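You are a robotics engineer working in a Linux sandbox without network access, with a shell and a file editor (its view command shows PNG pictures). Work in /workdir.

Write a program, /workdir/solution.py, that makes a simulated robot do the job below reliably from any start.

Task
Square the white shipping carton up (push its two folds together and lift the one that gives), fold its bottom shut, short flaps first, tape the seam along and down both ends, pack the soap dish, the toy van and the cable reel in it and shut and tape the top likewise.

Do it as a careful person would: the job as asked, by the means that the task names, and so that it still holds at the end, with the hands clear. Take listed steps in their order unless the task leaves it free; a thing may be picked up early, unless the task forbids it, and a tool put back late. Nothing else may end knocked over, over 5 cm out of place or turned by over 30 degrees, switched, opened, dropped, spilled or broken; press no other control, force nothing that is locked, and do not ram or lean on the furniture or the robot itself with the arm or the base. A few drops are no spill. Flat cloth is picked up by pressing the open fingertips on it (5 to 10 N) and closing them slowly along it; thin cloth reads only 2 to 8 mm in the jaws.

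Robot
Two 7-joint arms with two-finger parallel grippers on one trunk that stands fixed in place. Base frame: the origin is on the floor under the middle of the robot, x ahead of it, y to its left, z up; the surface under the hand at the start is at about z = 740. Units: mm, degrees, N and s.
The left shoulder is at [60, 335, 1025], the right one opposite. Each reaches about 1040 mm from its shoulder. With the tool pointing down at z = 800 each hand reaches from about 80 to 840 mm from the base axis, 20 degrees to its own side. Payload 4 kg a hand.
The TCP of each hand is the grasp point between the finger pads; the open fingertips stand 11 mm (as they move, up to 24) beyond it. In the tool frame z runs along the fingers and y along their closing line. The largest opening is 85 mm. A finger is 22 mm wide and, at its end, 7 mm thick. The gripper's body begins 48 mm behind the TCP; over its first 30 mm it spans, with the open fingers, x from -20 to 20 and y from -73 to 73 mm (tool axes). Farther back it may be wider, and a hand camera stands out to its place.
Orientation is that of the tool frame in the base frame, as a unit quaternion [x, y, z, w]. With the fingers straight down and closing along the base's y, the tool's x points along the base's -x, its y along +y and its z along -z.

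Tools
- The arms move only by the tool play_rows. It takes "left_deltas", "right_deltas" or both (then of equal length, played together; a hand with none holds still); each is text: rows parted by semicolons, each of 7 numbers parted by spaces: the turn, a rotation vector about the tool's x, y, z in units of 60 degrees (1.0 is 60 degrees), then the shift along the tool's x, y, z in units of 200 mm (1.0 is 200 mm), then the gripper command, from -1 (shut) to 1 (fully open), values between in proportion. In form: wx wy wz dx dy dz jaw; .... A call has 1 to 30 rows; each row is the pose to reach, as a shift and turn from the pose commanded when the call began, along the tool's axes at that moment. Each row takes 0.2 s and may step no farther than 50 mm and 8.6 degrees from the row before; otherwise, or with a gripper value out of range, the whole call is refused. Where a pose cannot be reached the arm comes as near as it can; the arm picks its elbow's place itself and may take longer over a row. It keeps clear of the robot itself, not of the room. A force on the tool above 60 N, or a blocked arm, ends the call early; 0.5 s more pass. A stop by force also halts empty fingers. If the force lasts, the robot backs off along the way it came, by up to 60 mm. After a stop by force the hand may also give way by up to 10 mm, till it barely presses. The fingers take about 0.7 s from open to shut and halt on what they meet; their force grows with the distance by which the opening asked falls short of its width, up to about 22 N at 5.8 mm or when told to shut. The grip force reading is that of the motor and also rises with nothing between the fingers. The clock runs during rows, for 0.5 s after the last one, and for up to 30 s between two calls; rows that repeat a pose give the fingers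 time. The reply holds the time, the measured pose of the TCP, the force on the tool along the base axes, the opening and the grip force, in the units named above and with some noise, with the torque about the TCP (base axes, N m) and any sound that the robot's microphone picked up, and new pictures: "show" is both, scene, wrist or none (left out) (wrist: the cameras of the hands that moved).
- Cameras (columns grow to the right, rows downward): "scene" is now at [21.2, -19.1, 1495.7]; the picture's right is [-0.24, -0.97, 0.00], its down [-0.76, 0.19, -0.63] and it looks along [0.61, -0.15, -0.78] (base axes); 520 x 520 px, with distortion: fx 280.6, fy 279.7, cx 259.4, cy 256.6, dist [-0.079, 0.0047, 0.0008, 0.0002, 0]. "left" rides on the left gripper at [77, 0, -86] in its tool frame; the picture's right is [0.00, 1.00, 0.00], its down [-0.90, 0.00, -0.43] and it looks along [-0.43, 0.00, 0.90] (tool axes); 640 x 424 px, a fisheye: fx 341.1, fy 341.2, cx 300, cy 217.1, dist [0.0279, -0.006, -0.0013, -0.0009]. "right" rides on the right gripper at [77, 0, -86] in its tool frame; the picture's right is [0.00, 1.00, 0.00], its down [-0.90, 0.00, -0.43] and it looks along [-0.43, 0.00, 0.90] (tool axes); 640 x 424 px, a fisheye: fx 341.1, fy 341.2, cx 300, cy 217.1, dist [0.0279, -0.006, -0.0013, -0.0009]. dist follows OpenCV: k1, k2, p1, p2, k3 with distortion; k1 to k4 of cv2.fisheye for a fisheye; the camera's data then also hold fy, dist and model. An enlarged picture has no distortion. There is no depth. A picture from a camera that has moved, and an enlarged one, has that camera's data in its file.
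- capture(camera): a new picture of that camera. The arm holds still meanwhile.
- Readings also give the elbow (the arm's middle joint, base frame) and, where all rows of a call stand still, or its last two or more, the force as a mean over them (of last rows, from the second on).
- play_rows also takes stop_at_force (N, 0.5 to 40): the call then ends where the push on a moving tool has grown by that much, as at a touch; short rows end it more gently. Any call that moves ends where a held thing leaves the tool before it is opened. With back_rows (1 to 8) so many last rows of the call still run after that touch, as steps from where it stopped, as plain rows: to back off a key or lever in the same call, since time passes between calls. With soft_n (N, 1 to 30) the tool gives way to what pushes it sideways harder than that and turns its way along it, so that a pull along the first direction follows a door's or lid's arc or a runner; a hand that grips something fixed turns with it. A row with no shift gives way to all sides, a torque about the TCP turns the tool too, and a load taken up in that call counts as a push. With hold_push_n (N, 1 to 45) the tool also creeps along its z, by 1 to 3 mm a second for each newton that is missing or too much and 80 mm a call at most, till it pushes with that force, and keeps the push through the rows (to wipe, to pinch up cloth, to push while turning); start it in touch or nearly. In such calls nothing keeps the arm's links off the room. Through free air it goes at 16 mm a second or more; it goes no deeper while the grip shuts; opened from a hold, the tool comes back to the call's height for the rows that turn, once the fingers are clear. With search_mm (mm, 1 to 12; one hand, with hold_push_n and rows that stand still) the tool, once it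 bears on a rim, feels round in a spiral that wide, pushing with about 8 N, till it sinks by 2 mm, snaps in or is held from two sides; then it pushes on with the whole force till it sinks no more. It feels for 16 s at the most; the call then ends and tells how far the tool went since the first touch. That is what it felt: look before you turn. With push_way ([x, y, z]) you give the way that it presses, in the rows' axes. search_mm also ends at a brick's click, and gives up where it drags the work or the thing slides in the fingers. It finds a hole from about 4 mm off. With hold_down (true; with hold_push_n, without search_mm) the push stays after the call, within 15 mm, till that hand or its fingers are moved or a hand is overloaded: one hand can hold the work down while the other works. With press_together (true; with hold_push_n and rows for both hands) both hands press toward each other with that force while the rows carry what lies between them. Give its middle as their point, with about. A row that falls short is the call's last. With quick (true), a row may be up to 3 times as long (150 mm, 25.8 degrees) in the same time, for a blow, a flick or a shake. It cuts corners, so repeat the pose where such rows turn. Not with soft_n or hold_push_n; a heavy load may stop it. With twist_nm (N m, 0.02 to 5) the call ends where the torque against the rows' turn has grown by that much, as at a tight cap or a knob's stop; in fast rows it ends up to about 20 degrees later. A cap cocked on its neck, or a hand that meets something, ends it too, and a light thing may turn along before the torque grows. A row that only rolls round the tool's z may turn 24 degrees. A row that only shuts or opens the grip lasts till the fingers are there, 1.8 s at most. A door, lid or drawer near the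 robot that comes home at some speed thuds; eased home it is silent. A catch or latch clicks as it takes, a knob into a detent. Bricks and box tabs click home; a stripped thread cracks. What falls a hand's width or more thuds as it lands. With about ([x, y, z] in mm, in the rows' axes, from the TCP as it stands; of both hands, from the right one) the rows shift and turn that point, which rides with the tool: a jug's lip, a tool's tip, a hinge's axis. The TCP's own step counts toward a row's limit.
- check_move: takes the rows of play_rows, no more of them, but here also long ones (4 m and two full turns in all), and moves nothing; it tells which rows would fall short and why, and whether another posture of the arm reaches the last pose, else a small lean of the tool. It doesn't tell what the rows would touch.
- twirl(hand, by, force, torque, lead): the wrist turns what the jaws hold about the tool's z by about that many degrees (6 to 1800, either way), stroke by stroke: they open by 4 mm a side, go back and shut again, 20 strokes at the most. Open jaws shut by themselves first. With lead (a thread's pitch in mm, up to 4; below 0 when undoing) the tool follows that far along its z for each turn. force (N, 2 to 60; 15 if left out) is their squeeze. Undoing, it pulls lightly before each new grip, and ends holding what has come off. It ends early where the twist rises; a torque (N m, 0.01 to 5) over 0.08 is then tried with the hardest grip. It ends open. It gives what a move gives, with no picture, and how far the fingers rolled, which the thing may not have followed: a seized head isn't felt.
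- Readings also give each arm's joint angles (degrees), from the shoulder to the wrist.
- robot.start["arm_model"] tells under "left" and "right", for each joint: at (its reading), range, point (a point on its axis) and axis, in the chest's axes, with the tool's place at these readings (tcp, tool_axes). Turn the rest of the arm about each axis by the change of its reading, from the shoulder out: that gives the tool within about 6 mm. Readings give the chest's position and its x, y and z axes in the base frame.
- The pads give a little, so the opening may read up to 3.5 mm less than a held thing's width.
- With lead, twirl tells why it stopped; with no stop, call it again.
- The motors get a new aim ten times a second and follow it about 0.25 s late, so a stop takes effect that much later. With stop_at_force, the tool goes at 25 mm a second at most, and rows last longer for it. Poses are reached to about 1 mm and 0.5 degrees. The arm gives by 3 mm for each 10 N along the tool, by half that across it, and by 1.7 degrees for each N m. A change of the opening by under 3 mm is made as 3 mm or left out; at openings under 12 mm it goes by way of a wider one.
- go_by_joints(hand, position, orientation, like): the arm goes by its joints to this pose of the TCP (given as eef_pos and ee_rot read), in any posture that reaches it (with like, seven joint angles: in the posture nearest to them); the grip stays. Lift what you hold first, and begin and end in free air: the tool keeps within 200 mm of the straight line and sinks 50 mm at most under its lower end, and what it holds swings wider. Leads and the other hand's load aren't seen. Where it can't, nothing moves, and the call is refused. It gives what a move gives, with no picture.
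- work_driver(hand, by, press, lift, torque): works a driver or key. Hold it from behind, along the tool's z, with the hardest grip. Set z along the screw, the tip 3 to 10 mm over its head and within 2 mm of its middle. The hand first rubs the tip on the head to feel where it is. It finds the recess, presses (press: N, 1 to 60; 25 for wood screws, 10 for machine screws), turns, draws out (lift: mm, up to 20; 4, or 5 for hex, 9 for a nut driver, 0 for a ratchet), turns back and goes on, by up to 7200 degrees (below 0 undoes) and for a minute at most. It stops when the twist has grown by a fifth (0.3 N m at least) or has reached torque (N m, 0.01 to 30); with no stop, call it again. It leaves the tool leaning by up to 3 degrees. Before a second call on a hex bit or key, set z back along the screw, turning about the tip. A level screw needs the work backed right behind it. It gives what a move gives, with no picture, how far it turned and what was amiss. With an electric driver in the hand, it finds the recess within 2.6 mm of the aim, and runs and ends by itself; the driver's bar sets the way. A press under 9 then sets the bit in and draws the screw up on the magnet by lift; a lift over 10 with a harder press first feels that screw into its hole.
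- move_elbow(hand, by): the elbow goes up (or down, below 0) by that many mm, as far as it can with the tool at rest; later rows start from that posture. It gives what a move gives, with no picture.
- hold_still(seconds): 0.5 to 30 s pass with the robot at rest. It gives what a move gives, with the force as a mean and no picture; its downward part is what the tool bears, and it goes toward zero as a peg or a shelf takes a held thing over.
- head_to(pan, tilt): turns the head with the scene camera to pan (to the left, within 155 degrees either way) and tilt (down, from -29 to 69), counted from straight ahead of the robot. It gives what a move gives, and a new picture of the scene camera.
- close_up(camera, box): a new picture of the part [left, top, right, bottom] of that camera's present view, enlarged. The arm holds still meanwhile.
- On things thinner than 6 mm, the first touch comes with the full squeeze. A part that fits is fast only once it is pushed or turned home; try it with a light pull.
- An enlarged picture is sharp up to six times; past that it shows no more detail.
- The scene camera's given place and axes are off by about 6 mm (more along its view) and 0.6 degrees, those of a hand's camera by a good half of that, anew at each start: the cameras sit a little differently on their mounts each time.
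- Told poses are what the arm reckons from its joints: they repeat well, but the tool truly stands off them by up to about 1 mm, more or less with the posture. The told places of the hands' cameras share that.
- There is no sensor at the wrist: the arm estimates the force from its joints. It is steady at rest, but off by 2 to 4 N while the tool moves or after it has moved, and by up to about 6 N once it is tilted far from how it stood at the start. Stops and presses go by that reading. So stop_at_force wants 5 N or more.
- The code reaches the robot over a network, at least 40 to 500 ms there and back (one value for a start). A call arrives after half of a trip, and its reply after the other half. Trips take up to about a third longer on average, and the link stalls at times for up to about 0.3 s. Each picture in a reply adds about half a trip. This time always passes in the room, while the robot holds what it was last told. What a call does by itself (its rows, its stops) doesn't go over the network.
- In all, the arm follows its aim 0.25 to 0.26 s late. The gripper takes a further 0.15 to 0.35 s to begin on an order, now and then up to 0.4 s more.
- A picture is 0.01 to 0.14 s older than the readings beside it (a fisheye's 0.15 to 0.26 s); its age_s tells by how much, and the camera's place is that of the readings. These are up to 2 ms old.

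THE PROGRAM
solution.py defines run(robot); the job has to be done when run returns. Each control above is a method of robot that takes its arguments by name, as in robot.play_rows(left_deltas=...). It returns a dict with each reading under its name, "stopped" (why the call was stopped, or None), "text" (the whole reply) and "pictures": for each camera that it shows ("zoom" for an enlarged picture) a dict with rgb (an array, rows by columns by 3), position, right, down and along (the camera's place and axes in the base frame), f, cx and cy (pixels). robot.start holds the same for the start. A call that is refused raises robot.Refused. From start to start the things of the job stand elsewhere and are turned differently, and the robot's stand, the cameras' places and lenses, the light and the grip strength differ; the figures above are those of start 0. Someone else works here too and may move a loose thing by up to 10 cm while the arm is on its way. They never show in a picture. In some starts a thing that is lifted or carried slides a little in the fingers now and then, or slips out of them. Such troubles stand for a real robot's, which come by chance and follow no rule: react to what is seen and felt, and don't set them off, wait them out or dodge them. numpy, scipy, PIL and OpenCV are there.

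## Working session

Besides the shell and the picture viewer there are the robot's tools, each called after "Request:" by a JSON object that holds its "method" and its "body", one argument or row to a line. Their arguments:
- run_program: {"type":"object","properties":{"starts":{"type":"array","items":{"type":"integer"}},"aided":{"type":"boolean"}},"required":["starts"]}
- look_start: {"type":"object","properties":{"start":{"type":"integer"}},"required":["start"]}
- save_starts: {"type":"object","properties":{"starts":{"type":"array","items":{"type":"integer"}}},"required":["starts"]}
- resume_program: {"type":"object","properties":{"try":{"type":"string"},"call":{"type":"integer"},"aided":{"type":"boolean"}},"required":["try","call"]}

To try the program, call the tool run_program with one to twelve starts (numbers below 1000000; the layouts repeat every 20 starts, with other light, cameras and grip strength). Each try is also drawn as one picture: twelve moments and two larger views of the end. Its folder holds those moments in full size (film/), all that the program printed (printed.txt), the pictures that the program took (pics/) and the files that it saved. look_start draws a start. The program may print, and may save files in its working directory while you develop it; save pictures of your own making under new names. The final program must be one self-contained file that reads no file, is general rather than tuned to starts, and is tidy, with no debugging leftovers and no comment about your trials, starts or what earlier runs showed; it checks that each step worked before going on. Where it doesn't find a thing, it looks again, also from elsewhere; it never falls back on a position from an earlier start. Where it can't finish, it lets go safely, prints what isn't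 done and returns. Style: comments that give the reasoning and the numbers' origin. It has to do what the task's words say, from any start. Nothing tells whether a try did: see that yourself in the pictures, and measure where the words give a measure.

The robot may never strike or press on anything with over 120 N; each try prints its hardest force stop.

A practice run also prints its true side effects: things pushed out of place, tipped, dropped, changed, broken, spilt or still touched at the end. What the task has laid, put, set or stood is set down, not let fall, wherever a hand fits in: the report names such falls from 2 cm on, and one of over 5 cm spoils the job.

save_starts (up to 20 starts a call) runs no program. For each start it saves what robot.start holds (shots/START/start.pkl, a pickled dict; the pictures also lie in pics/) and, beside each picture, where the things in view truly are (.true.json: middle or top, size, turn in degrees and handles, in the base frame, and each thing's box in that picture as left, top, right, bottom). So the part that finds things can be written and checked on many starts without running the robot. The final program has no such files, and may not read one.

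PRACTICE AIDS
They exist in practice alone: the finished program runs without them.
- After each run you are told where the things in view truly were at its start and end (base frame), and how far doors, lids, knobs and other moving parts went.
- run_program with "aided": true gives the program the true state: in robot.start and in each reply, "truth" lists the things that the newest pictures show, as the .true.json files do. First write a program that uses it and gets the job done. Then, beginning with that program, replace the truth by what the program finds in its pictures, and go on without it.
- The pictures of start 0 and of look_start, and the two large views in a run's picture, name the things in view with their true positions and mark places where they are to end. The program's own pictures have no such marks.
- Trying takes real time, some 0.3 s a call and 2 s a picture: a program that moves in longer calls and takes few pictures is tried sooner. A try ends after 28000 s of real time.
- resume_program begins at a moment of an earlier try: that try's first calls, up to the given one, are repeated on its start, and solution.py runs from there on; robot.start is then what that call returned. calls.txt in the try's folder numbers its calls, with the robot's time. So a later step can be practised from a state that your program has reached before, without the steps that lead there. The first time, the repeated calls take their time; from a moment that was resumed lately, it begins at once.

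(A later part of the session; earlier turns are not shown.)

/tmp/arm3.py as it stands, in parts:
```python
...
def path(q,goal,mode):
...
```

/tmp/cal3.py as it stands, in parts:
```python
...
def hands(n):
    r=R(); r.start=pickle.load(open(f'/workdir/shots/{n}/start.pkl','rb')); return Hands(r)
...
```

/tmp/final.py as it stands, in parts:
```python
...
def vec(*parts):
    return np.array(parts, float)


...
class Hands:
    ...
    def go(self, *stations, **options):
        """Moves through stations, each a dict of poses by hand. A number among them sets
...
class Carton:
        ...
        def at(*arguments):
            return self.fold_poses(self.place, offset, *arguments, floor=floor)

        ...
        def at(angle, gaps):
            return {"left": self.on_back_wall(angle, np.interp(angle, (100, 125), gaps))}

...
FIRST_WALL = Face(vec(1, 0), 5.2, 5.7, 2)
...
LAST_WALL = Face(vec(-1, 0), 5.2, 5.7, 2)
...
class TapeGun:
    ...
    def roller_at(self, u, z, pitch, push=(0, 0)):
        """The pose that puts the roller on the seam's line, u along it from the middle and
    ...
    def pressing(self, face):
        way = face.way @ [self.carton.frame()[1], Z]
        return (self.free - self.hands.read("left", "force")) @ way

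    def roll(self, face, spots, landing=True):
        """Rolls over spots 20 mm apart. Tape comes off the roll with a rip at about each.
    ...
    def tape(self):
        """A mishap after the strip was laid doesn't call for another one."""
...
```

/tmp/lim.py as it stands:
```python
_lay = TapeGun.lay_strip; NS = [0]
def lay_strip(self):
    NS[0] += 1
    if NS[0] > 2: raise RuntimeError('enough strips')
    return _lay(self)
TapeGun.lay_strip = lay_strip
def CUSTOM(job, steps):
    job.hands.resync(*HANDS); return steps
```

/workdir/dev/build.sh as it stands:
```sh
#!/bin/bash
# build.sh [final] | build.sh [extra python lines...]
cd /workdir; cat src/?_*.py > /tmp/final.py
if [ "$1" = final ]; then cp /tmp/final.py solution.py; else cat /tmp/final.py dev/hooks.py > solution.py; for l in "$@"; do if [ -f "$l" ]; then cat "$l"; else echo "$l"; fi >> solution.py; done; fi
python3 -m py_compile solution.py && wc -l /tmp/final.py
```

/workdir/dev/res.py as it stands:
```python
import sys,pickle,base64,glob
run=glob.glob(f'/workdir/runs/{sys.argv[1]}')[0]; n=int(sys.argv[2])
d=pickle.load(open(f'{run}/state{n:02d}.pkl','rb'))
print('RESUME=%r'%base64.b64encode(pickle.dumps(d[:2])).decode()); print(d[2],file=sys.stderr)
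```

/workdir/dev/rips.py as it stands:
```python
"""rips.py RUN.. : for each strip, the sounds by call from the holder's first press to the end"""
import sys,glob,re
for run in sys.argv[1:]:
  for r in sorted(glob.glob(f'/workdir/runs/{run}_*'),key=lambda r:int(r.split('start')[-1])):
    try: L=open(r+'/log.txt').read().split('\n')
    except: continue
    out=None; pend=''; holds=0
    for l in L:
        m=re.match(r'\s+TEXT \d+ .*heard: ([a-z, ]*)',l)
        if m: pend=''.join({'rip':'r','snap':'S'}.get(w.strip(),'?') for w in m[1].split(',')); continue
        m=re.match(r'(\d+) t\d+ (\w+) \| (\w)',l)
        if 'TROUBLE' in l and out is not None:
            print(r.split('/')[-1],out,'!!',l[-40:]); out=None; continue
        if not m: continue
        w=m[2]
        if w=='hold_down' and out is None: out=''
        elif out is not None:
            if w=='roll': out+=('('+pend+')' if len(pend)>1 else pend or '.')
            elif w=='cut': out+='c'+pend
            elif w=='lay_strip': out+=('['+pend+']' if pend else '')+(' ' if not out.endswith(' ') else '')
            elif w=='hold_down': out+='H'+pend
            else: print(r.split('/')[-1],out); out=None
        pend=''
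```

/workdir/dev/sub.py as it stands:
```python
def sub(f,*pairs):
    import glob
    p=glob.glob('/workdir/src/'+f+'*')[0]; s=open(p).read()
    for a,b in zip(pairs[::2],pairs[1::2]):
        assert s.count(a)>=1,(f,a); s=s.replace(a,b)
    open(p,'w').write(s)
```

```bash
cd /workdir && cat > /tmp/ed.py <<'EOF'
import sys; sys.path.insert(0,'/workdir/dev')
from sub import sub
sub('g','''    def cut(self, u, z):
        """Raising the handle brings the blade down on the tape, which parts with a snap."""
        since = len(self.hands.heard)
        for pitch in (-140, -132, -126, -121, -116, -111):
            if "snap" in self.hands.heard[since:] or self.pressing(LAST_WALL) > 12:
                break
            self.hands.go(30, self.roller_at(u, z, pitch, (-3, 0)))
        return "snap" in self.hands.heard[since:]
''','''    def is_cut(self):
        """Tape parts with a snap. A rip after that means that it has stuck again."""
        return self.hands.heard.rfind("snap") > self.hands.heard.rfind("rip")

    def cut(self, u, z):
        """Raising the handle brings the blade down on the tape."""
        for pitch in (-140, -132, -126, -121, -116, -111):
            if self.is_cut() or self.pressing(LAST_WALL) > 12:
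                break
            self.hands.go(30, self.roller_at(u, z, pitch, (-3, 0)))
        return self.is_cut()
''',
'''        would catch on the card's edges, so it passes them without touching.
        """
''','''        would catch on the card's edges, so it passes them without touching. Halfway down
        a wall it meets the end of the other seam's strip, so a snap there tells nothing.
        """
''',
'''        self.felt, begun = vec(0, 0), len(hands.heard)
''','''        self.felt = vec(0, 0)
''',
'''        self.roll(FIRST_WALL, [(-wall, z, -80) for z in (-50, -30, -11)])
''','''        self.roll(FIRST_WALL, [(-wall, z, -80) for z in (-50, -30, -11)])
        begun = len(hands.heard)
''',
'''        self.roll(LAST_WALL, [(wall, z, -149) for z in (-13, -31, -50)])
        sounds, parted = hands.heard[begun:], self.cut(wall, -52)
        hands.go(60, at(wall + 30, -52, -125), 150, at(wall + 40, 70, -115))
''','''        self.roll(LAST_WALL, [(wall, z, -149) for z in (-13, -31)])
        sounds = hands.heard[begun:]
        self.roll(LAST_WALL, [(wall, -50, -149)], False)
        parted = self.cut(wall, -49)
        hands.go(60, at(wall + 30, -49, -125), 150, at(wall + 40, 70, -115))
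''',
'It is laid 60 mm down each wall; after','It is laid 66 mm down each wall; after')
EOF
python3 /tmp/ed.py && dev/build.sh "$(python3 dev/res.py 062_start120 14)" /tmp/lim.py && awk 'length>100' /tmp/final.py
```

```text
1721 /tmp/final.py714.2
```

Request:
{"method": "resume_program", "body": {
  "try": "061_start120",
  "call": 318,
  "aided": false
}}

```text
start 120: the program ran to its end; ended at 918 s after 101 calls; force stops 0; side effects: none; picture: runs/064_start120/film.png
truly, at the start (base frame, mm): soap dish middle [538.0, -370.0, 760.0], turned -170.0 degrees; white shipping carton inside top [429.0, 131.0, 813.0], turned -89.0 degrees; toy van middle [523.0, -286.0, 767.0], turned -170.0 degrees; cable reel middle [509.0, -212.0, 764.0], turned -170.0 degrees; white shipping carton left wall middle [473.0, 162.0, 748.0], turned to 2.0 degrees (shut 90.0, open 0.0); white shipping carton left bottom flap middle [391.0, 160.0, 748.0], turned to 0.0 degrees (shut 90.0, open 0.0); white shipping carton front bottom flap middle [387.0, 130.0, 742.0], turned to 0.0 degrees (shut 90.0, open 0.0); white shipping carton left top flap middle [555.0, 164.0, 748.0], turned to 0.0 degrees (shut 90.0, open 0.0); picking board middle [523.0, -286.0, 744.0], turned -170.0 degrees; white shipping carton front top flap middle [560.0, 134.0, 742.0], turned to 0.0 degrees (shut 90.0, open 0.0); white shipping carton back wall middle [476.0, -8.0, 751.0], turned to 178.0 degrees (shut 90.0, open 0.0); white shipping carton back bottom flap middle [390.0, -10.0, 751.0], turned to 0.0 degrees (shut 90.0, open 0.0); white shipping carton back top flap middle [563.0, -6.0, 751.0], turned to 0.0 degrees (shut 90.0, open 0.0); blue tape gun middle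 [516.0, 356.0, 769.0], turned 11.0 degrees
truly, at the end (base frame, mm): white shipping carton middle [472.0, 11.0, 792.0], turned -138.0 degrees; blue tape gun middle [522.0, 358.0, 769.0], turned 11.0 degrees; white shipping carton left top flap middle [472.0, 106.0, 839.0], turned to 90.1 degrees (shut 90.0, open 0.0); white shipping carton back top flap middle [395.0, 87.0, 843.0], turned to 90.3 degrees (shut 90.0, open 0.0); picking board middle [523.0, -286.0, 744.0], turned -170.0 degrees
truly, parts that move: white shipping carton left wall turns from 90 (shut) to 0 (open) degrees: 2 at the start, 2 to 87.4 on the way, 87.4 at the end; white shipping carton left bottom flap turns from 90 (shut) to 0 (open) degrees: 0 at the start, 0 to 89.9 on the way, 89.7 at the end; white shipping carton front bottom flap turns from 90 (shut) to 0 (open) degrees: 0 at the start, 0 to 0 on the way, 0 at the end; white shipping carton left top flap turns from 90 (shut) to 0 (open) degrees: 0 at the start, 0 to 90.1 on the way, 90.1 at the end; white shipping carton front top flap turns from 90 (shut) to 0 (open) degrees: 0 at the start, 0 to 90.4 on the way, 90.3 at the end; white shipping carton back wall turns from 90 (shut) to 0 (open) degrees: 178 at the start, 92.6 to 178 on the way, 92.6 at the end; white shipping carton back bottom flap turns from 90 (shut) to 0 (open) degrees: 0 at the start, 0 to 90.2 on the way, 90 at the end; white shipping carton back top flap turns from 90 (shut) to 0 (open) degrees: 0 at the start, 0 to 90.3 on the way, 90.3 at the end
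END t918
```

```bash
cd /workdir; python3 dev/rips.py 064; dev/build.sh final; cp solution.py /tmp/final_065.py; rm -rf /tmp/src_065; cp -r src /tmp/src_065; sed -n '/def roll(self/,$p' src/g_tape.py
```

```text
064_start120  .......rrr ....rrrr (rr)rrrr Hr[r] ........rrrcSrcS 
1721 /tmp/final.py
    def roll(self, face, spots, landing=True):
        """Rolls over spots 20 mm apart. Tape comes off the roll with a rip at about each.

        Till that is heard the roller goes in step by step, but only up to the face's most
        force, and not so far that the gun prises the jaws open. When it lands on a face it
        begins eight steps short, and allows 2 N for the force reading's error.
        """
        hands, deeper = self.hands, face.step * face.way * (1, -1)
        if landing:
            self.free = hands.read("left", "force")
            self.felt = self.felt - 8 * deeper
        for number, spot in enumerate(spots):
            most = face.most + (2 if landing and number == 0 else 0)
            since = len(hands.heard)
            for steps in range(22):
                hands.go(30, self.roller_at(*spot, face.way * face.force))
                if np.linalg.norm(hands.read("left", "force") - self.free) > 22:
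                    raise Trouble("the roller is caught on an edge")
                if "rip" in hands.heard[since:]:
                    self.felt = self.felt + deeper * (steps > 0)
                    break
                if self.pressing(face) > most or hands.pose("left").opening > self.jaws + 1.5:
                    self.felt = self.felt - deeper * (steps > 0)
                    break
                self.felt = self.felt + deeper
            else:
                raise Trouble("the roller does not meet the carton")

    def is_cut(self):
        """Tape parts with a snap. A rip after that means that it has stuck again."""
        return self.hands.heard.rfind("snap") > self.hands.heard.rfind("rip")

    def cut(self, u, z):
        """Raising the handle brings the blade down on the tape."""
        for pitch in (-140, -132, -126, -121, -116, -111):
            if self.is_cut() or self.pressing(LAST_WALL) > 12:
                break
            self.hands.go(30, self.roller_at(u, z, pitch, (-3, 0)))
        return self.is_cut()

    def lay_strip(self):
        """One strip: up the right end wall, along the seam and down the left end wall.

        The gun's handle keeps away from the holding hand: it stands at -80 degrees at first
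        and at -149 in the end, 20 degrees short of where the blade touches. The roller
        would catch on the card's edges, so it passes them without touching. Halfway down
        a wall it meets the end of the other seam's strip, so a snap there tells nothing.
        """
        hands, at, carton = self.hands, self.roller_at, self.carton
        wall, top = END + CARD + ROLLER_RADIUS, ROLLER_RADIUS
        self.felt = vec(0, 0)
        hands.travel(at(-wall - 22, 60, -82), GUN_HIGH)
        carton.approach(lambda place: self.holder_at(68, 130, opening=85, place=place))
        self.hold_down(68)
        hands.go(100, at(-wall - 22, 60, -82), at(-wall - 22, -50, -80))
        self.roll(FIRST_WALL, [(-wall, z, -80) for z in (-50, -30, -11)])
        begun = len(hands.heard)
        hands.go(30, at(-wall - 4, -11, -80), at(-wall - 4, 14, -80), at(-110, 28, -75),
                 at(-90, 28, -70))
        self.roll(SEAM, [(u, top, -70) for u in (-90, -70, -50, -30)])
        carton.shape = Box(carton.shape.centre, 90, 90)
        # The tape now holds the flaps. The right hand goes round the gun, to its other side.
        hands.go(60, self.holder_at(68, 10), 200, self.holder_at(68, 60),
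                 self.holder_at(68, 60, 135), self.holder_at(-70, 60, 135))
        self.roll(SEAM, [(u, top, -74 - 0.6 * (u + 20)) for u in range(-10, 71, 20)], False)
        hands.go(self.holder_at(-70, 60))
        self.hold_down(-70)
        self.roll(SEAM, [(90, top, -130)], False)
        hands.go(40, at(98, 20, -135), at(wall, 20, -142), at(wall + 14, 5, -149),
                 at(wall + 14, -13, -149))
        self.roll(LAST_WALL, [(wall, z, -149) for z in (-13, -31)])
        sounds = hands.heard[begun:]
        self.roll(LAST_WALL, [(wall, -50, -149)], False)
        parted = self.cut(wall, -49)
        hands.go(60, at(wall + 30, -49, -125), 150, at(wall + 40, 70, -115))
        hands.go(60, self.holder_at(-70, 10), 200, self.holder_at(-70, 80))
        if "rip" not in sounds:
            raise Trouble("the tape did not take")
        if "snap" in sounds:
            raise Trouble("the tape tore on the way")
        self.strips += 1
        if not parted:
            raise Trouble("the tape was not cut")

    def is_taped(self):
        """Looks at the brown strip from both ends. It is laid 66 mm down each wall; after
        a second strip, over half of that will do."""
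        def stance(place):
            return {hand: moved(pose, 60 * Z)._replace(opening=85)
                    for hand, pose in carton.flap_poses(place, True, 0, 30).items()}

        def taped(view, us, zs):
            """A fit to that one view takes out the error of its camera. Two of three lines
            have to be brown, since the dark slit of a bare seam can look so too."""
            centre, along, across = carton.frame(refine([view], carton.shape, carton.place)[0])
            lines = [centre + block(us, (aside,), SHUT + vec(*zs)) @ [along, across, Z]
                     for aside in (-10, 0, 10)]
            return np.median(view.sample("brown", np.array(lines)), axis=0) > 0.5

        carton = self.carton
        carton.place = self.scene.approach(carton.shape, carton.place, stance)
        depths = (-15, -35, -57) if self.strips == 1 else (-15, -35)
        ends = [taped(view, [side * (END + CARD)], depths)
                for view, side in zip(self.scene.views, (1, -1))]
        seam = [taped(view, range(-90, 91, 20), [0]) for view in self.scene.views]
        return np.all(ends) and np.any(seam, axis=0).all()

    def tape(self):
        """A mishap after the strip was laid doesn't call for another one."""
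        if not (self.strips and self.is_taped()):
            self.hands.park(*HANDS)
            self.fetch()
            self.seat()
            self.lay_strip()
            self.hands.park("right")
            self.put_back()
            if not self.is_taped():
                raise Trouble("the tape does not cover the seam and both ends")
        self.strips = 0
```

Request:
{"method": "run_program", "body": {
  "starts": [129,130,131,132,133,134,135,136,137,138,139,140],
  "aided": false
}}

```text
start 129: the program ran to its end; ended at 836 s after 397 calls; force stops 0; side effects: none; picture: runs/065_start129/film.png
truly, at the start (base frame, mm): soap dish middle [558.0, -192.0, 760.0], turned 10.0 degrees; white shipping carton inside top [342.0, 163.0, 813.0], turned -79.0 degrees; toy van middle [572.0, -276.0, 767.0], turned 10.0 degrees; cable reel middle [585.0, -349.0, 764.0], turned 10.0 degrees; picking board middle [572.0, -276.0, 744.0], turned 10.0 degrees; white shipping carton right top flap middle [500.0, 20.0, 744.0], turned to -0.0 degrees (shut 90.0, open 0.0); white shipping carton right wall middle [419.0, 4.0, 744.0], turned to 2.0 degrees (shut 90.0, open 0.0); white shipping carton back top flap middle [498.0, 51.0, 751.0], turned to 0.0 degrees (shut 90.0, open 0.0); white shipping carton back wall middle [413.0, 34.0, 751.0], turned to 178.0 degrees (shut 90.0, open 0.0); white shipping carton left top flap middle [461.0, 217.0, 748.0], turned to 0.0 degrees (shut 90.0, open 0.0); white shipping carton left wall middle [380.0, 201.0, 748.0], turned to 2.0 degrees (shut 90.0, open 0.0); white shipping carton front top flap middle [471.0, 188.0, 742.0], turned to 0.0 degrees (shut 90.0, open 0.0); white shipping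 carton right bottom flap middle [338.0, -12.0, 744.0], turned to -0.0 degrees (shut 90.0, open 0.0); white shipping carton left bottom flap middle [299.0, 185.0, 748.0], turned to 0.0 degrees (shut 90.0, open 0.0); white shipping carton back bottom flap middle [328.0, 17.0, 751.0], turned to 0.0 degrees (shut 90.0, open 0.0); white shipping carton front bottom flap middle [301.0, 154.0, 742.0], turned to 0.0 degrees (shut 90.0, open 0.0)
truly, at the end (base frame, mm): white shipping carton middle [463.0, 12.0, 792.0], turned -138.0 degrees; blue tape gun middle [479.0, 425.0, 769.0], turned -3.0 degrees; white shipping carton left top flap middle [463.0, 106.0, 839.0], turned to 90.0 degrees (shut 90.0, open 0.0); white shipping carton back top flap middle [386.0, 88.0, 843.0], turned to 90.3 degrees (shut 90.0, open 0.0)
truly, parts that move: white shipping carton right top flap turns from 90 (shut) to 0 (open) degrees: -0 at the start, -0.9 to 148.4 on the way, 90.1 at the end; white shipping carton right wall turns from 90 (shut) to 0 (open) degrees: 2 at the start, 2 to 135 on the way, 87.2 at the end; white shipping carton back top flap turns from 90 (shut) to 0 (open) degrees: 0 at the start, -73.2 to 90.3 on the way, 90.3 at the end; white shipping carton back wall turns from 90 (shut) to 0 (open) degrees: 178 at the start, 45 to 178 on the way, 92.8 at the end; white shipping carton left top flap turns from 90 (shut) to 0 (open) degrees: 0 at the start, 0 to 147.2 on the way, 90 at the end; white shipping carton left wall turns from 90 (shut) to 0 (open) degrees: 2 at the start, 2 to 135 on the way, 87.2 at the end; white shipping carton front top flap turns from 90 (shut) to 0 (open) degrees: 0 at the start, -75.9 to 90.4 on the way, 90.3 at the end; white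 shipping carton right bottom flap turns from 90 (shut) to 0 (open) degrees: -0 at the start, -0 to 145.9 on the way, 89.7 at the end
The carton is packed, and shut and taped at both ends.

start 130: the program ran to its end; ended at 894 s after 469 calls; force stops 0; side effects: none; picture: runs/065_start130/film.png
truly, at the start (base frame, mm): soap dish middle [473.0, -321.0, 760.0], turned 70.0 degrees; white shipping carton inside top [370.0, 29.0, 813.0], turned -88.0 degrees; toy van middle [553.0, -350.0, 767.0], turned 70.0 degrees; cable reel middle [624.0, -375.0, 764.0], turned 70.0 degrees; white shipping carton left top flap middle [496.0, 63.0, 748.0], turned to 0.0 degrees (shut 90.0, open 0.0); white shipping carton front top flap middle [501.0, 33.0, 742.0], turned to 0.0 degrees (shut 90.0, open 0.0); white shipping carton left wall middle [413.0, 61.0, 748.0], turned to 2.0 degrees (shut 90.0, open 0.0); carton leaflet middle [786.0, 23.0, 873.0], turned -89.0 degrees; white shipping carton back top flap middle [505.0, -107.0, 751.0], turned to 0.0 degrees (shut 90.0, open 0.0); white shipping carton left bottom flap middle [331.0, 58.0, 748.0], turned to 0.0 degrees (shut 90.0, open 0.0); blue tape gun middle [456.0, 313.0, 769.0], turned -23.0 degrees; picking board middle [553.0, -350.0, 744.0], turned 70.0 degrees; white shipping carton front bottom flap middle [328.0, 28.0, 742.0], turned to 0.0 degrees (shut 90.0, open 0.0); white shipping carton back wall middle [418.0, -109.0, 751.0], turned to 178.0 degrees (shut 90.0, open 0.0); white shipping carton right top flap middle [502.0, -137.0, 744.0], turned to -0.0 degrees (shut 90.0, open 0.0); white shipping carton right wall middle [419.0, -140.0, 744.0], turned to 2.0 degrees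 (shut 90.0, open 0.0)
truly, at the end (base frame, mm): white shipping carton middle [464.0, 12.0, 792.0], turned -137.0 degrees; blue tape gun middle [460.0, 314.0, 769.0], turned -23.0 degrees; white shipping carton left top flap middle [463.0, 107.0, 839.0], turned to 90.0 degrees (shut 90.0, open 0.0); white shipping carton back top flap middle [387.0, 87.0, 843.0], turned to 90.3 degrees (shut 90.0, open 0.0); picking board middle [553.0, -350.0, 744.0], turned 70.0 degrees
truly, parts that move: white shipping carton left top flap turns from 90 (shut) to 0 (open) degrees: 0 at the start, -1.3 to 147 on the way, 90 at the end; white shipping carton front top flap turns from 90 (shut) to 0 (open) degrees: 0 at the start, -75.6 to 90.3 on the way, 90.3 at the end; white shipping carton left wall turns from 90 (shut) to 0 (open) degrees: 2 at the start, 2 to 135 on the way, 87.2 at the end; white shipping carton back top flap turns from 90 (shut) to 0 (open) degrees: 0 at the start, -72.5 to 90.3 on the way, 90.3 at the end; white shipping carton left bottom flap turns from 90 (shut) to 0 (open) degrees: 0 at the start, 0 to 149.3 on the way, 89.7 at the end; white shipping carton front bottom flap turns from 90 (shut) to 0 (open) degrees: 0 at the start, 0 to 90.3 on the way, 90.2 at the end; white shipping carton back wall turns from 90 (shut) to 0 (open) degrees: 178 at the start, 45 to 178 on the way, 92.8 at the end; white shipping carton right top flap turns from 90 (shut) to 0 (open) degrees: -0 at the start, -0.6 to 146.6 on the way, 90 at the end
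Trouble: the soap dish was not caught
The carton is packed, and shut and taped at both ends.

start 131: the program ran to its end; ended at 1089 s after 514 calls; force stops 0; side effects: none; picture: runs/065_start131/film.png
truly, at the start (base frame, mm): white shipping carton middle [415.0, 239.0, 742.0], turned -104.0 degrees; soap dish middle [596.0, -184.0, 760.0], turned -80.0 degrees; white shipping carton inside top [372.0, 250.0, 813.0], turned -104.0 degrees; toy van middle [512.0, -199.0, 767.0], turned -80.0 degrees; cable reel middle [438.0, -211.0, 764.0], turned -80.0 degrees; blue tape gun middle [444.0, 493.0, 769.0], turned 4.0 degrees; white shipping carton left top flap middle [502.0, 249.0, 748.0], turned to 0.0 degrees (shut 90.0, open 0.0); white shipping carton left wall middle [422.0, 268.0, 748.0], turned to 2.0 degrees (shut 90.0, open 0.0); white shipping carton front top flap middle [499.0, 219.0, 742.0], turned to 0.0 degrees (shut 90.0, open 0.0); white shipping carton left bottom flap middle [342.0, 288.0, 748.0], turned to 0.0 degrees (shut 90.0, open 0.0); white shipping carton front bottom flap middle [331.0, 259.0, 742.0], turned to 0.0 degrees (shut 90.0, open 0.0); white shipping carton back wall middle [382.0, 103.0, 751.0], turned to 178.0 degrees (shut 90.0, open 0.0); white shipping carton back top flap middle [466.0, 83.0, 751.0], turned to 0.0 degrees (shut 90.0, open 0.0); white shipping carton back bottom flap middle [298.0, 123.0, 751.0], turned to 0.0 degrees (shut 90.0, open 0.0); carton leaflet middle [793.0, 161.0, 873.0], turned -98.0 degrees; picking board middle [512.0, -199.0, 744.0], turned -80.0 degrees
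truly, at the end (base frame, mm): white shipping carton middle [461.0, 12.0, 792.0], turned -138.0 degrees; blue tape gun middle [434.0, 482.0, 769.0], turned 1.0 degrees; white shipping carton left top flap middle [461.0, 107.0, 839.0], turned to 90.1 degrees (shut 90.0, open 0.0); white shipping carton back top flap middle [385.0, 88.0, 843.0], turned to 90.3 degrees (shut 90.0, open 0.0)
truly, parts that move: white shipping carton left top flap turns from 90 (shut) to 0 (open) degrees: 0 at the start, -1 to 148.5 on the way, 90.1 at the end; white shipping carton left wall turns from 90 (shut) to 0 (open) degrees: 2 at the start, 2 to 135 on the way, 88 at the end; white shipping carton front top flap turns from 90 (shut) to 0 (open) degrees: 0 at the start, -76.4 to 90.4 on the way, 90.3 at the end; white shipping carton left bottom flap turns from 90 (shut) to 0 (open) degrees: 0 at the start, 0 to 158.5 on the way, 89.7 at the end; white shipping carton front bottom flap turns from 90 (shut) to 0 (open) degrees: 0 at the start, 0 to 90.4 on the way, 90.2 at the end; white shipping carton back wall turns from 90 (shut) to 0 (open) degrees: 178 at the start, 45 to 178 on the way, 92 at the end; white shipping carton back top flap turns from 90 (shut) to 0 (open) degrees: 0 at the start, -73.2 to 90.3 on the way, 90.3 at the end; white shipping carton back bottom flap turns from 90 (shut) to 0 (open) degrees: 0 at the start, 0 to 90.4 on the way, 90 at the end
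Trouble: stopped in row 9 (left hand): the held thing left the tool; the commanded pose is now the measured one
Trouble: stopped in row 8 (left hand): the held thing left the tool; the commanded pose is now the measured one
The carton is packed, and shut and taped at both ends.

start 132: the program ran to its end; ended at 844 s after 414 calls; force stops 0; side effects: none; picture: runs/065_start132/film.png
truly, at the start (base frame, mm): white shipping carton middle [370.0, 267.0, 742.0], turned -97.0 degrees; soap dish middle [433.0, -96.0, 760.0], turned -8.0 degrees; white shipping carton inside top [326.0, 272.0, 813.0], turned -97.0 degrees; toy van middle [420.0, -180.0, 767.0], turned -8.0 degrees; cable reel middle [410.0, -254.0, 764.0], turned -8.0 degrees; blue tape gun middle [417.0, 470.0, 769.0], turned 5.0 degrees; picking board middle [420.0, -180.0, 744.0], turned -8.0 degrees; white shipping carton left top flap middle [456.0, 287.0, 748.0], turned to 0.0 degrees (shut 90.0, open 0.0); white shipping carton right top flap middle [431.0, 88.0, 744.0], turned to -0.0 degrees (shut 90.0, open 0.0); white shipping carton left wall middle [374.0, 297.0, 748.0], turned to 2.0 degrees (shut 90.0, open 0.0); white shipping carton front top flap middle [456.0, 257.0, 742.0], turned to 0.0 degrees (shut 90.0, open 0.0); white shipping carton back top flap middle [439.0, 118.0, 751.0], turned to 0.0 degrees (shut 90.0, open 0.0); carton leaflet middle [712.0, 254.0, 873.0], turned -91.0 degrees; white shipping carton left bottom flap middle [292.0, 307.0, 748.0], turned to 0.0 degrees (shut 90.0, open 0.0); white shipping carton right wall middle [350.0, 98.0, 744.0], turned to 2.0 degrees (shut 90.0, open 0.0); white shipping carton back wall middle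 [353.0, 128.0, 751.0], turned to 178.0 degrees (shut 90.0, open 0.0)
truly, at the end (base frame, mm): white shipping carton middle [466.0, 44.0, 792.0], turned -135.0 degrees; blue tape gun middle [425.0, 470.0, 769.0], turned 0.0 degrees; white shipping carton left top flap middle [460.0, 139.0, 839.0], turned to 90.0 degrees (shut 90.0, open 0.0); white shipping carton back top flap middle [385.0, 116.0, 843.0], turned to 90.3 degrees (shut 90.0, open 0.0); white shipping carton left wall middle [484.0, 165.0, 792.0], turned to 87.2 degrees (shut 90.0, open 0.0); white shipping carton back wall middle [359.0, 141.0, 792.0], turned to 92.8 degrees (shut 90.0, open 0.0); white shipping carton front top flap middle [440.0, 70.0, 843.0], turned to 90.3 degrees (shut 90.0, open 0.0)
truly, parts that move: white shipping carton left top flap turns from 90 (shut) to 0 (open) degrees: 0 at the start, -0.3 to 148 on the way, 90 at the end; white shipping carton right top flap turns from 90 (shut) to 0 (open) degrees: -0 at the start, -0.8 to 148.8 on the way, 90.1 at the end; white shipping carton left wall turns from 90 (shut) to 0 (open) degrees: 2 at the start, 2 to 135 on the way, 87.2 at the end; white shipping carton front top flap turns from 90 (shut) to 0 (open) degrees: 0 at the start, -75.1 to 90.4 on the way, 90.3 at the end; white shipping carton back top flap turns from 90 (shut) to 0 (open) degrees: 0 at the start, -73.3 to 90.3 on the way, 90.3 at the end; white shipping carton left bottom flap turns from 90 (shut) to 0 (open) degrees: 0 at the start, 0 to 149.7 on the way, 89.7 at the end; white shipping carton right wall turns from 90 (shut) to 0 (open) degrees: 2 at the start, 2 to 135 on the way, 87.2 at the end; white shipping carton back wall turns from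 90 (shut) to 0 (open) degrees: 178 at the start, 45 to 178 on the way, 92.8 at the end
The carton is packed, and shut and taped at both ends.

start 133: the program ran to its end; ended at 972 s after 512 calls; force stops 0; side effects: none; picture: runs/065_start133/film.png
truly, at the start (base frame, mm): soap dish middle [497.0, -267.0, 760.0], turned 39.0 degrees; white shipping carton inside top [395.0, 110.0, 813.0], turned -90.0 degrees; toy van middle [550.0, -333.0, 767.0], turned 39.0 degrees; cable reel middle [597.0, -392.0, 764.0], turned 39.0 degrees; picking board middle [550.0, -333.0, 744.0], turned 39.0 degrees; white shipping carton left wall middle [440.0, 140.0, 748.0], turned to 2.0 degrees (shut 90.0, open 0.0); white shipping carton left bottom flap middle [358.0, 140.0, 748.0], turned to 0.0 degrees (shut 90.0, open 0.0); white shipping carton left top flap middle [522.0, 140.0, 748.0], turned to 0.0 degrees (shut 90.0, open 0.0); blue tape gun middle [462.0, 319.0, 769.0], turned -6.0 degrees; white shipping carton front bottom flap middle [354.0, 110.0, 742.0], turned to 0.0 degrees (shut 90.0, open 0.0); white shipping carton right wall middle [440.0, -60.0, 744.0], turned to 2.0 degrees (shut 90.0, open 0.0); white shipping carton front top flap middle [526.0, 110.0, 742.0], turned to 0.0 degrees (shut 90.0, open 0.0); white shipping carton right top flap middle [522.0, -60.0, 744.0], turned to -0.0 degrees (shut 90.0, open 0.0); white shipping carton right bottom flap middle [358.0, -60.0, 744.0], turned to -0.0 degrees (shut 90.0, open 0.0); white shipping carton back wall middle [440.0, -30.0, 751.0], turned to 178.0 degrees (shut 90.0, open 0.0); white shipping carton back top flap middle [526.0, -30.0, 751.0], turned to 0.0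 degrees (shut 90.0, open 0.0)
truly, at the end (base frame, mm): white shipping carton middle [460.0, 11.0, 792.0], turned -139.0 degrees; blue tape gun middle [469.0, 323.0, 769.0], turned -6.0 degrees; white shipping carton left top flap middle [461.0, 105.0, 839.0], turned to 90.3 degrees (shut 90.0, open 0.0); white shipping carton back top flap middle [384.0, 87.0, 843.0], turned to 90.4 degrees (shut 90.0, open 0.0); picking board middle [550.0, -333.0, 744.0], turned 39.0 degrees
truly, parts that move: white shipping carton left wall turns from 90 (shut) to 0 (open) degrees: 2 at the start, 2 to 135 on the way, 87.2 at the end; white shipping carton left bottom flap turns from 90 (shut) to 0 (open) degrees: 0 at the start, 0 to 148.7 on the way, 89.7 at the end; white shipping carton left top flap turns from 90 (shut) to 0 (open) degrees: 0 at the start, 0 to 146.7 on the way, 90.3 at the end; white shipping carton front bottom flap turns from 90 (shut) to 0 (open) degrees: 0 at the start, 0 to 90.4 on the way, 90.2 at the end; white shipping carton right wall turns from 90 (shut) to 0 (open) degrees: 2 at the start, 2 to 135 on the way, 87.2 at the end; white shipping carton front top flap turns from 90 (shut) to 0 (open) degrees: 0 at the start, -75.4 to 90.4 on the way, 90.3 at the end; white shipping carton right top flap turns from 90 (shut) to 0 (open) degrees: -0 at the start, -0.9 to 150.9 on the way, 91.1 at the end; white shipping carton right bottom flap turns from 90 (shut) to 0 (open) degrees: -0 at the start, -0 to 148.1 on the way, 89.7 at the end
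Trouble: the tape tore on the way
The carton is packed, and shut and taped at both ends.

start 134: the program ran to its end; ended at 939 s after 416 calls; force stops 0; side effects: none; picture: runs/065_start134/film.png
truly, at the start (base frame, mm): white shipping carton middle [365.0, 278.0, 742.0], turned -85.0 degrees; soap dish middle [513.0, -115.0, 760.0], turned -37.0 degrees; white shipping carton inside top [321.0, 274.0, 813.0], turned -85.0 degrees; toy van middle [462.0, -183.0, 767.0], turned -37.0 degrees; cable reel middle [417.0, -243.0, 764.0], turned -37.0 degrees; blue tape gun middle [441.0, 551.0, 769.0], turned 16.0 degrees; white shipping carton left top flap middle [444.0, 316.0, 748.0], turned to 0.0 degrees (shut 90.0, open 0.0); white shipping carton front top flap middle [451.0, 286.0, 742.0], turned to 0.0 degrees (shut 90.0, open 0.0); picking board middle [462.0, -183.0, 744.0], turned -37.0 degrees; white shipping carton left wall middle [362.0, 308.0, 748.0], turned to 2.0 degrees (shut 90.0, open 0.0); white shipping carton right top flap middle [462.0, 116.0, 744.0], turned to -0.0 degrees (shut 90.0, open 0.0); white shipping carton right wall middle [380.0, 109.0, 744.0], turned to 2.0 degrees (shut 90.0, open 0.0); carton leaflet middle [721.0, 148.0, 873.0], turned -90.0 degrees; white shipping carton left bottom flap middle [280.0, 301.0, 748.0], turned to 0.0 degrees (shut 90.0, open 0.0); white shipping carton back top flap middle [463.0, 147.0, 751.0], turned to 0.0 degrees (shut 90.0, open 0.0); white shipping carton back wall middle [377.0, 139.0, 751.0], turned to 178.0 degrees (shut 90.0, open 0.0)
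truly, at the end (base frame, mm): white shipping carton middle [464.0, 45.0, 792.0], turned -135.0 degrees; white shipping carton left top flap middle [458.0, 139.0, 839.0], turned to 90.0 degrees (shut 90.0, open 0.0); white shipping carton back top flap middle [383.0, 116.0, 843.0], turned to 90.3 degrees (shut 90.0, open 0.0); blue tape gun middle [442.0, 551.0, 769.0], turned 18.0 degrees; white shipping carton left wall middle [482.0, 166.0, 792.0], turned to 87.3 degrees (shut 90.0, open 0.0); white shipping carton back wall middle [357.0, 141.0, 792.0], turned to 92.7 degrees (shut 90.0, open 0.0); white shipping carton front top flap middle [438.0, 70.0, 843.0], turned to 90.3 degrees (shut 90.0, open 0.0)
truly, parts that move: white shipping carton left top flap turns from 90 (shut) to 0 (open) degrees: 0 at the start, -1.3 to 148.5 on the way, 90 at the end; white shipping carton front top flap turns from 90 (shut) to 0 (open) degrees: 0 at the start, -75.4 to 90.4 on the way, 90.3 at the end; white shipping carton left wall turns from 90 (shut) to 0 (open) degrees: 2 at the start, 2 to 135 on the way, 87.3 at the end; white shipping carton right top flap turns from 90 (shut) to 0 (open) degrees: -0 at the start, -0.6 to 149.9 on the way, 90.1 at the end; white shipping carton right wall turns from 90 (shut) to 0 (open) degrees: 2 at the start, 2 to 135 on the way, 87.3 at the end; white shipping carton left bottom flap turns from 90 (shut) to 0 (open) degrees: 0 at the start, 0 to 150.5 on the way, 89.7 at the end; white shipping carton back top flap turns from 90 (shut) to 0 (open) degrees: 0 at the start, -73.1 to 90.3 on the way, 90.3 at the end; white shipping carton back wall turns from 90 (shut) to 0 (open) degrees: 178 at the start, 45 to 178 on the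 way, 92.7 at the end
The carton is packed, and shut and taped at both ends.

start 135: the program ran to its end; ended at 1170 s after 527 calls; force stops 0; side effects: none; picture: runs/065_start135/film.png
truly, at the start (base frame, mm): soap dish middle [484.0, -229.0, 760.0], turned 3.0 degrees; white shipping carton inside top [384.0, 131.0, 813.0], turned -89.0 degrees; toy van middle [489.0, -314.0, 767.0], turned 3.0 degrees; cable reel middle [493.0, -389.0, 764.0], turned 3.0 degrees; picking board middle [489.0, -314.0, 744.0], turned 3.0 degrees; white shipping carton left wall middle [428.0, 161.0, 748.0], turned to 2.0 degrees (shut 90.0, open 0.0); white shipping carton back wall middle [430.0, -9.0, 751.0], turned to 178.0 degrees (shut 90.0, open 0.0); white shipping carton left top flap middle [510.0, 162.0, 748.0], turned to 0.0 degrees (shut 90.0, open 0.0); white shipping carton left bottom flap middle [345.0, 160.0, 748.0], turned to 0.0 degrees (shut 90.0, open 0.0); white shipping carton back bottom flap middle [344.0, -10.0, 751.0], turned to 0.0 degrees (shut 90.0, open 0.0); white shipping carton front top flap middle [515.0, 132.0, 742.0], turned to 0.0 degrees (shut 90.0, open 0.0); white shipping carton front bottom flap middle [342.0, 130.0, 742.0], turned to 0.0 degrees (shut 90.0, open 0.0); white shipping carton back top flap middle [516.0, -8.0, 751.0], turned to 0.0 degrees (shut 90.0, open 0.0)
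truly, at the end (base frame, mm): white shipping carton middle [458.0, 9.0, 792.0], turned -137.0 degrees; blue tape gun middle [516.0, 403.0, 769.0], turned 13.0 degrees; picking board middle [489.0, -314.0, 744.0], turned 3.0 degrees; white shipping carton left top flap middle [458.0, 109.0, 839.0], turned to 90.0 degrees (shut 90.0, open 0.0); white shipping carton back top flap middle [387.0, 91.0, 843.0], turned to 90.3 degrees (shut 90.0, open 0.0)
truly, parts that move: white shipping carton left wall turns from 90 (shut) to 0 (open) degrees: 2 at the start, 2 to 135 on the way, 91.5 at the end; white shipping carton back wall turns from 90 (shut) to 0 (open) degrees: 178 at the start, 45 to 178 on the way, 88.5 at the end; white shipping carton left top flap turns from 90 (shut) to 0 (open) degrees: 0 at the start, 0 to 146.9 on the way, 90 at the end; white shipping carton left bottom flap turns from 90 (shut) to 0 (open) degrees: 0 at the start, 0 to 147.3 on the way, 89.7 at the end; white shipping carton back bottom flap turns from 90 (shut) to 0 (open) degrees: 0 at the start, 0 to 90.4 on the way, 90.1 at the end; white shipping carton front top flap turns from 90 (shut) to 0 (open) degrees: 0 at the start, -76.2 to 90.3 on the way, 90.3 at the end; white shipping carton front bottom flap turns from 90 (shut) to 0 (open) degrees: 0 at the start, 0 to 90.4 on the way, 90.2 at the end; white shipping carton back top flap turns from 90 (shut) to 0 (open) degrees: 0 at the start, -73.6 to 90.3 on the way, 90.3 at the end
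Trouble: stopped in row 17 (left hand): the held thing left the tool; the commanded pose is now the measured one
Trouble: stopped in row 9 (left hand): the held thing left the tool; the commanded pose is now the measured one
The carton is packed, and shut and taped at both ends.

start 136: the program ran to its end; ended at 867 s after 397 calls; force stops 0; side effects: none; picture: runs/065_start136/film.png
truly, at the start (base frame, mm): soap dish middle [348.0, -179.0, 760.0], turned 53.0 degrees; white shipping carton inside top [327.0, 172.0, 813.0], turned -88.0 degrees; toy van middle [416.0, -229.0, 767.0], turned 53.0 degrees; cable reel middle [477.0, -274.0, 764.0], turned 53.0 degrees; white shipping carton left top flap middle [453.0, 207.0, 748.0], turned to 0.0 degrees (shut 90.0, open 0.0); white shipping carton left wall middle [370.0, 204.0, 748.0], turned to 2.0 degrees (shut 90.0, open 0.0); white shipping carton front top flap middle [458.0, 177.0, 742.0], turned to 0.0 degrees (shut 90.0, open 0.0); white shipping carton back top flap middle [463.0, 37.0, 751.0], turned to 0.0 degrees (shut 90.0, open 0.0); white shipping carton left bottom flap middle [288.0, 201.0, 748.0], turned to 0.0 degrees (shut 90.0, open 0.0); white shipping carton back wall middle [377.0, 34.0, 751.0], turned to 178.0 degrees (shut 90.0, open 0.0); white shipping carton front bottom flap middle [285.0, 171.0, 742.0], turned to 0.0 degrees (shut 90.0, open 0.0); blue tape gun middle [422.0, 373.0, 769.0], turned -5.0 degrees; white shipping carton back bottom flap middle [291.0, 31.0, 751.0], turned to 0.0 degrees (shut 90.0, open 0.0); carton leaflet middle [684.0, 45.0, 873.0], turned -89.0 degrees; white shipping carton right bottom flap middle [296.0, 1.0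, 744.0], turned to -0.0 degrees (shut 90.0, open 0.0); picking board middle [416.0, -229.0, 744.0], turned 53.0 degrees
truly, at the end (base frame, mm): white shipping carton middle [440.0, 11.0, 792.0], turned -139.0 degrees; blue tape gun middle [425.0, 374.0, 769.0], turned -6.0 degrees; white shipping carton left top flap middle [442.0, 106.0, 839.0], turned to 90.0 degrees (shut 90.0, open 0.0); white shipping carton back top flap middle [365.0, 88.0, 843.0], turned to 90.3 degrees (shut 90.0, open 0.0); picking board middle [416.0, -229.0, 744.0], turned 53.0 degrees
truly, parts that move: white shipping carton left top flap turns from 90 (shut) to 0 (open) degrees: 0 at the start, 0 to 145.7 on the way, 90 at the end; white shipping carton left wall turns from 90 (shut) to 0 (open) degrees: 2 at the start, 2 to 135 on the way, 87.2 at the end; white shipping carton front top flap turns from 90 (shut) to 0 (open) degrees: 0 at the start, -75.4 to 90.4 on the way, 90.3 at the end; white shipping carton back top flap turns from 90 (shut) to 0 (open) degrees: 0 at the start, -73.9 to 90.3 on the way, 90.3 at the end; white shipping carton left bottom flap turns from 90 (shut) to 0 (open) degrees: 0 at the start, 0 to 145.9 on the way, 89.7 at the end; white shipping carton back wall turns from 90 (shut) to 0 (open) degrees: 178 at the start, 45 to 178 on the way, 92.8 at the end; white shipping carton front bottom flap turns from 90 (shut) to 0 (open) degrees: 0 at the start, 0 to 90.3 on the way, 90.2 at the end; white shipping carton back bottom flap turns from 90 (shut) to 0 (open) degrees: 0 at the start, 0 to 90.4 on the way, 90.2 at the end
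The carton is packed, and shut and taped at both ends.

start 137: the program ran to its end; ended at 928 s after 458 calls; force stops 0; side effects: none; picture: runs/065_start137/film.png
truly, at the start (base frame, mm): white shipping carton middle [360.0, 245.0, 742.0], turned -90.0 degrees; soap dish middle [473.0, -66.0, 760.0], turned 6.0 degrees; white shipping carton inside top [315.0, 245.0, 813.0], turned -90.0 degrees; toy van middle [482.0, -151.0, 767.0], turned 6.0 degrees; cable reel middle [490.0, -226.0, 764.0], turned 6.0 degrees; blue tape gun middle [451.0, 530.0, 769.0], turned -8.0 degrees; picking board middle [482.0, -151.0, 744.0], turned 6.0 degrees; white shipping carton left top flap middle [442.0, 275.0, 748.0], turned to 0.0 degrees (shut 90.0, open 0.0); white shipping carton back top flap middle [446.0, 105.0, 751.0], turned to 0.0 degrees (shut 90.0, open 0.0); white shipping carton right wall middle [360.0, 75.0, 744.0], turned to 2.0 degrees (shut 90.0, open 0.0); white shipping carton back wall middle [360.0, 105.0, 751.0], turned to 178.0 degrees (shut 90.0, open 0.0); carton leaflet middle [708.0, 77.0, 873.0], turned -92.0 degrees; white shipping carton front top flap middle [446.0, 245.0, 742.0], turned to 0.0 degrees (shut 90.0, open 0.0); white shipping carton left wall middle [360.0, 275.0, 748.0], turned to 2.0 degrees (shut 90.0, open 0.0); white shipping carton right bottom flap middle [277.0, 75.0, 744.0], turned to -0.0 degrees (shut 90.0, open 0.0); white shipping carton back bottom flap middle [273.0, 105.0, 751.0], turned to 0.0 degrees (shut 90.0, open 0.0)
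truly, at the end (base frame, mm): white shipping carton middle [468.0, 65.0, 792.0], turned -133.0 degrees; white shipping carton left top flap middle [460.0, 159.0, 839.0], turned to 90.3 degrees (shut 90.0, open 0.0); white shipping carton back top flap middle [385.0, 134.0, 843.0], turned to 90.3 degrees (shut 90.0, open 0.0); blue tape gun middle [457.0, 528.0, 769.0], turned -7.0 degrees; white shipping carton left wall middle [483.0, 186.0, 792.0], turned to 87.3 degrees (shut 90.0, open 0.0); white shipping carton back wall middle [359.0, 158.0, 792.0], turned to 92.7 degrees (shut 90.0, open 0.0); white shipping carton front top flap middle [442.0, 89.0, 843.0], turned to 90.3 degrees (shut 90.0, open 0.0)
truly, parts that move: white shipping carton left top flap turns from 90 (shut) to 0 (open) degrees: 0 at the start, 0 to 149.4 on the way, 90.3 at the end; white shipping carton back top flap turns from 90 (shut) to 0 (open) degrees: 0 at the start, -74 to 90.3 on the way, 90.3 at the end; white shipping carton right wall turns from 90 (shut) to 0 (open) degrees: 2 at the start, 2 to 135 on the way, 87.3 at the end; white shipping carton back wall turns from 90 (shut) to 0 (open) degrees: 178 at the start, 45 to 178 on the way, 92.7 at the end; white shipping carton front top flap turns from 90 (shut) to 0 (open) degrees: 0 at the start, -75.8 to 90.4 on the way, 90.3 at the end; white shipping carton left wall turns from 90 (shut) to 0 (open) degrees: 2 at the start, 2 to 135 on the way, 87.3 at the end; white shipping carton right bottom flap turns from 90 (shut) to 0 (open) degrees: -0 at the start, -0 to 148.1 on the way, 89.7 at the end; white shipping carton back bottom flap turns from 90 (shut) to 0 (open) degrees: 0 at the start, 0 to 90.4 on the way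, 90 at the end
Trouble: stopped in row 11 (right hand): the held thing left the tool; the commanded pose is now the measured one
The carton is packed, and shut and taped at both ends.

start 138: the program ran to its end; ended at 906 s after 412 calls; force stops 0; side effects: none; picture: runs/065_start138/film.png
truly, at the start (base frame, mm): soap dish middle [522.0, -303.0, 760.0], turned 94.0 degrees; white shipping carton inside top [375.0, 133.0, 813.0], turned -102.0 degrees; toy van middle [607.0, -297.0, 767.0], turned 94.0 degrees; cable reel middle [681.0, -292.0, 764.0], turned 94.0 degrees; white shipping carton left top flap middle [505.0, 136.0, 748.0], turned to 0.0 degrees (shut 90.0, open 0.0); white shipping carton front top flap middle [503.0, 106.0, 742.0], turned to 0.0 degrees (shut 90.0, open 0.0); picking board middle [607.0, -297.0, 744.0], turned 94.0 degrees; white shipping carton left wall middle [425.0, 153.0, 748.0], turned to 2.0 degrees (shut 90.0, open 0.0); carton leaflet middle [738.0, 22.0, 873.0], turned -87.0 degrees; white shipping carton back top flap middle [474.0, -31.0, 751.0], turned to 0.0 degrees (shut 90.0, open 0.0); blue tape gun middle [476.0, 334.0, 769.0], turned -4.0 degrees; white shipping carton left bottom flap middle [344.0, 170.0, 748.0], turned to 0.0 degrees (shut 90.0, open 0.0); white shipping carton back wall middle [389.0, -13.0, 751.0], turned to 178.0 degrees (shut 90.0, open 0.0); white shipping carton front bottom flap middle [334.0, 142.0, 742.0], turned to 0.0 degrees (shut 90.0, open 0.0); white shipping carton right top flap middle [464.0, -60.0, 744.0], turned to -0.0 degrees (shut 90.0, open 0.0); white shipping carton right wall middle [383.0, -43.0, 744.0], turned to 2.0 degrees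 (shut 90.0, open 0.0)
truly, at the end (base frame, mm): white shipping carton middle [463.0, 13.0, 792.0], turned -137.0 degrees; blue tape gun middle [480.0, 334.0, 769.0], turned -4.0 degrees; white shipping carton left top flap middle [462.0, 107.0, 839.0], turned to 90.0 degrees (shut 90.0, open 0.0); white shipping carton back top flap middle [385.0, 88.0, 843.0], turned to 90.3 degrees (shut 90.0, open 0.0)
truly, parts that move: white shipping carton left top flap turns from 90 (shut) to 0 (open) degrees: 0 at the start, -1.3 to 147.5 on the way, 90 at the end; white shipping carton front top flap turns from 90 (shut) to 0 (open) degrees: 0 at the start, -75.7 to 90.3 on the way, 90.3 at the end; white shipping carton left wall turns from 90 (shut) to 0 (open) degrees: 2 at the start, 2 to 135 on the way, 87.2 at the end; white shipping carton back top flap turns from 90 (shut) to 0 (open) degrees: 0 at the start, -74.1 to 90.3 on the way, 90.3 at the end; white shipping carton left bottom flap turns from 90 (shut) to 0 (open) degrees: 0 at the start, 0 to 149.5 on the way, 89.7 at the end; white shipping carton back wall turns from 90 (shut) to 0 (open) degrees: 178 at the start, 45 to 178 on the way, 92.8 at the end; white shipping carton front bottom flap turns from 90 (shut) to 0 (open) degrees: 0 at the start, 0 to 90.4 on the way, 90.2 at the end; white shipping carton right top flap turns from 90 (shut) to 0 (open) degrees: -0 at the start, -0.5 to 147.1 on the way, 90 at the end
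The carton is packed, and shut and taped at both ends.

start 139: the program ran to its end; ended at 908 s after 438 calls; force stops 0; side effects: none; picture: runs/065_start139/film.png
truly, at the start (base frame, mm): soap dish middle [510.0, -323.0, 760.0], turned -102.0 degrees; white shipping carton inside top [324.0, 112.0, 813.0], turned -86.0 degrees; toy van middle [427.0, -305.0, 767.0], turned -102.0 degrees; cable reel middle [353.0, -290.0, 764.0], turned -102.0 degrees; picking board middle [427.0, -305.0, 744.0], turned -102.0 degrees; white shipping carton left top flap middle [449.0, 152.0, 748.0], turned to 0.0 degrees (shut 90.0, open 0.0); white shipping carton front top flap middle [455.0, 122.0, 742.0], turned to 0.0 degrees (shut 90.0, open 0.0); white shipping carton left wall middle [367.0, 145.0, 748.0], turned to 2.0 degrees (shut 90.0, open 0.0); white shipping carton back top flap middle [466.0, -18.0, 751.0], turned to 0.0 degrees (shut 90.0, open 0.0); white shipping carton back wall middle [379.0, -24.0, 751.0], turned to 178.0 degrees (shut 90.0, open 0.0); white shipping carton left bottom flap middle [284.0, 139.0, 748.0], turned to 0.0 degrees (shut 90.0, open 0.0); white shipping carton front bottom flap middle [283.0, 109.0, 742.0], turned to 0.0 degrees (shut 90.0, open 0.0); white shipping carton right top flap middle [464.0, -48.0, 744.0], turned to -0.0 degrees (shut 90.0, open 0.0); white shipping carton right wall middle [382.0, -54.0, 744.0], turned to 2.0 degrees (shut 90.0, open 0.0); white shipping carton back bottom flap middle [293.0, -31.0, 751.0], turned to 0.0 degrees (shut 90.0, open 0.0); white shipping carton right bottom flap middle [299.0, -60.0, 744.0], turned to -0.0 degrees (shut 90.0, open 0.0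)
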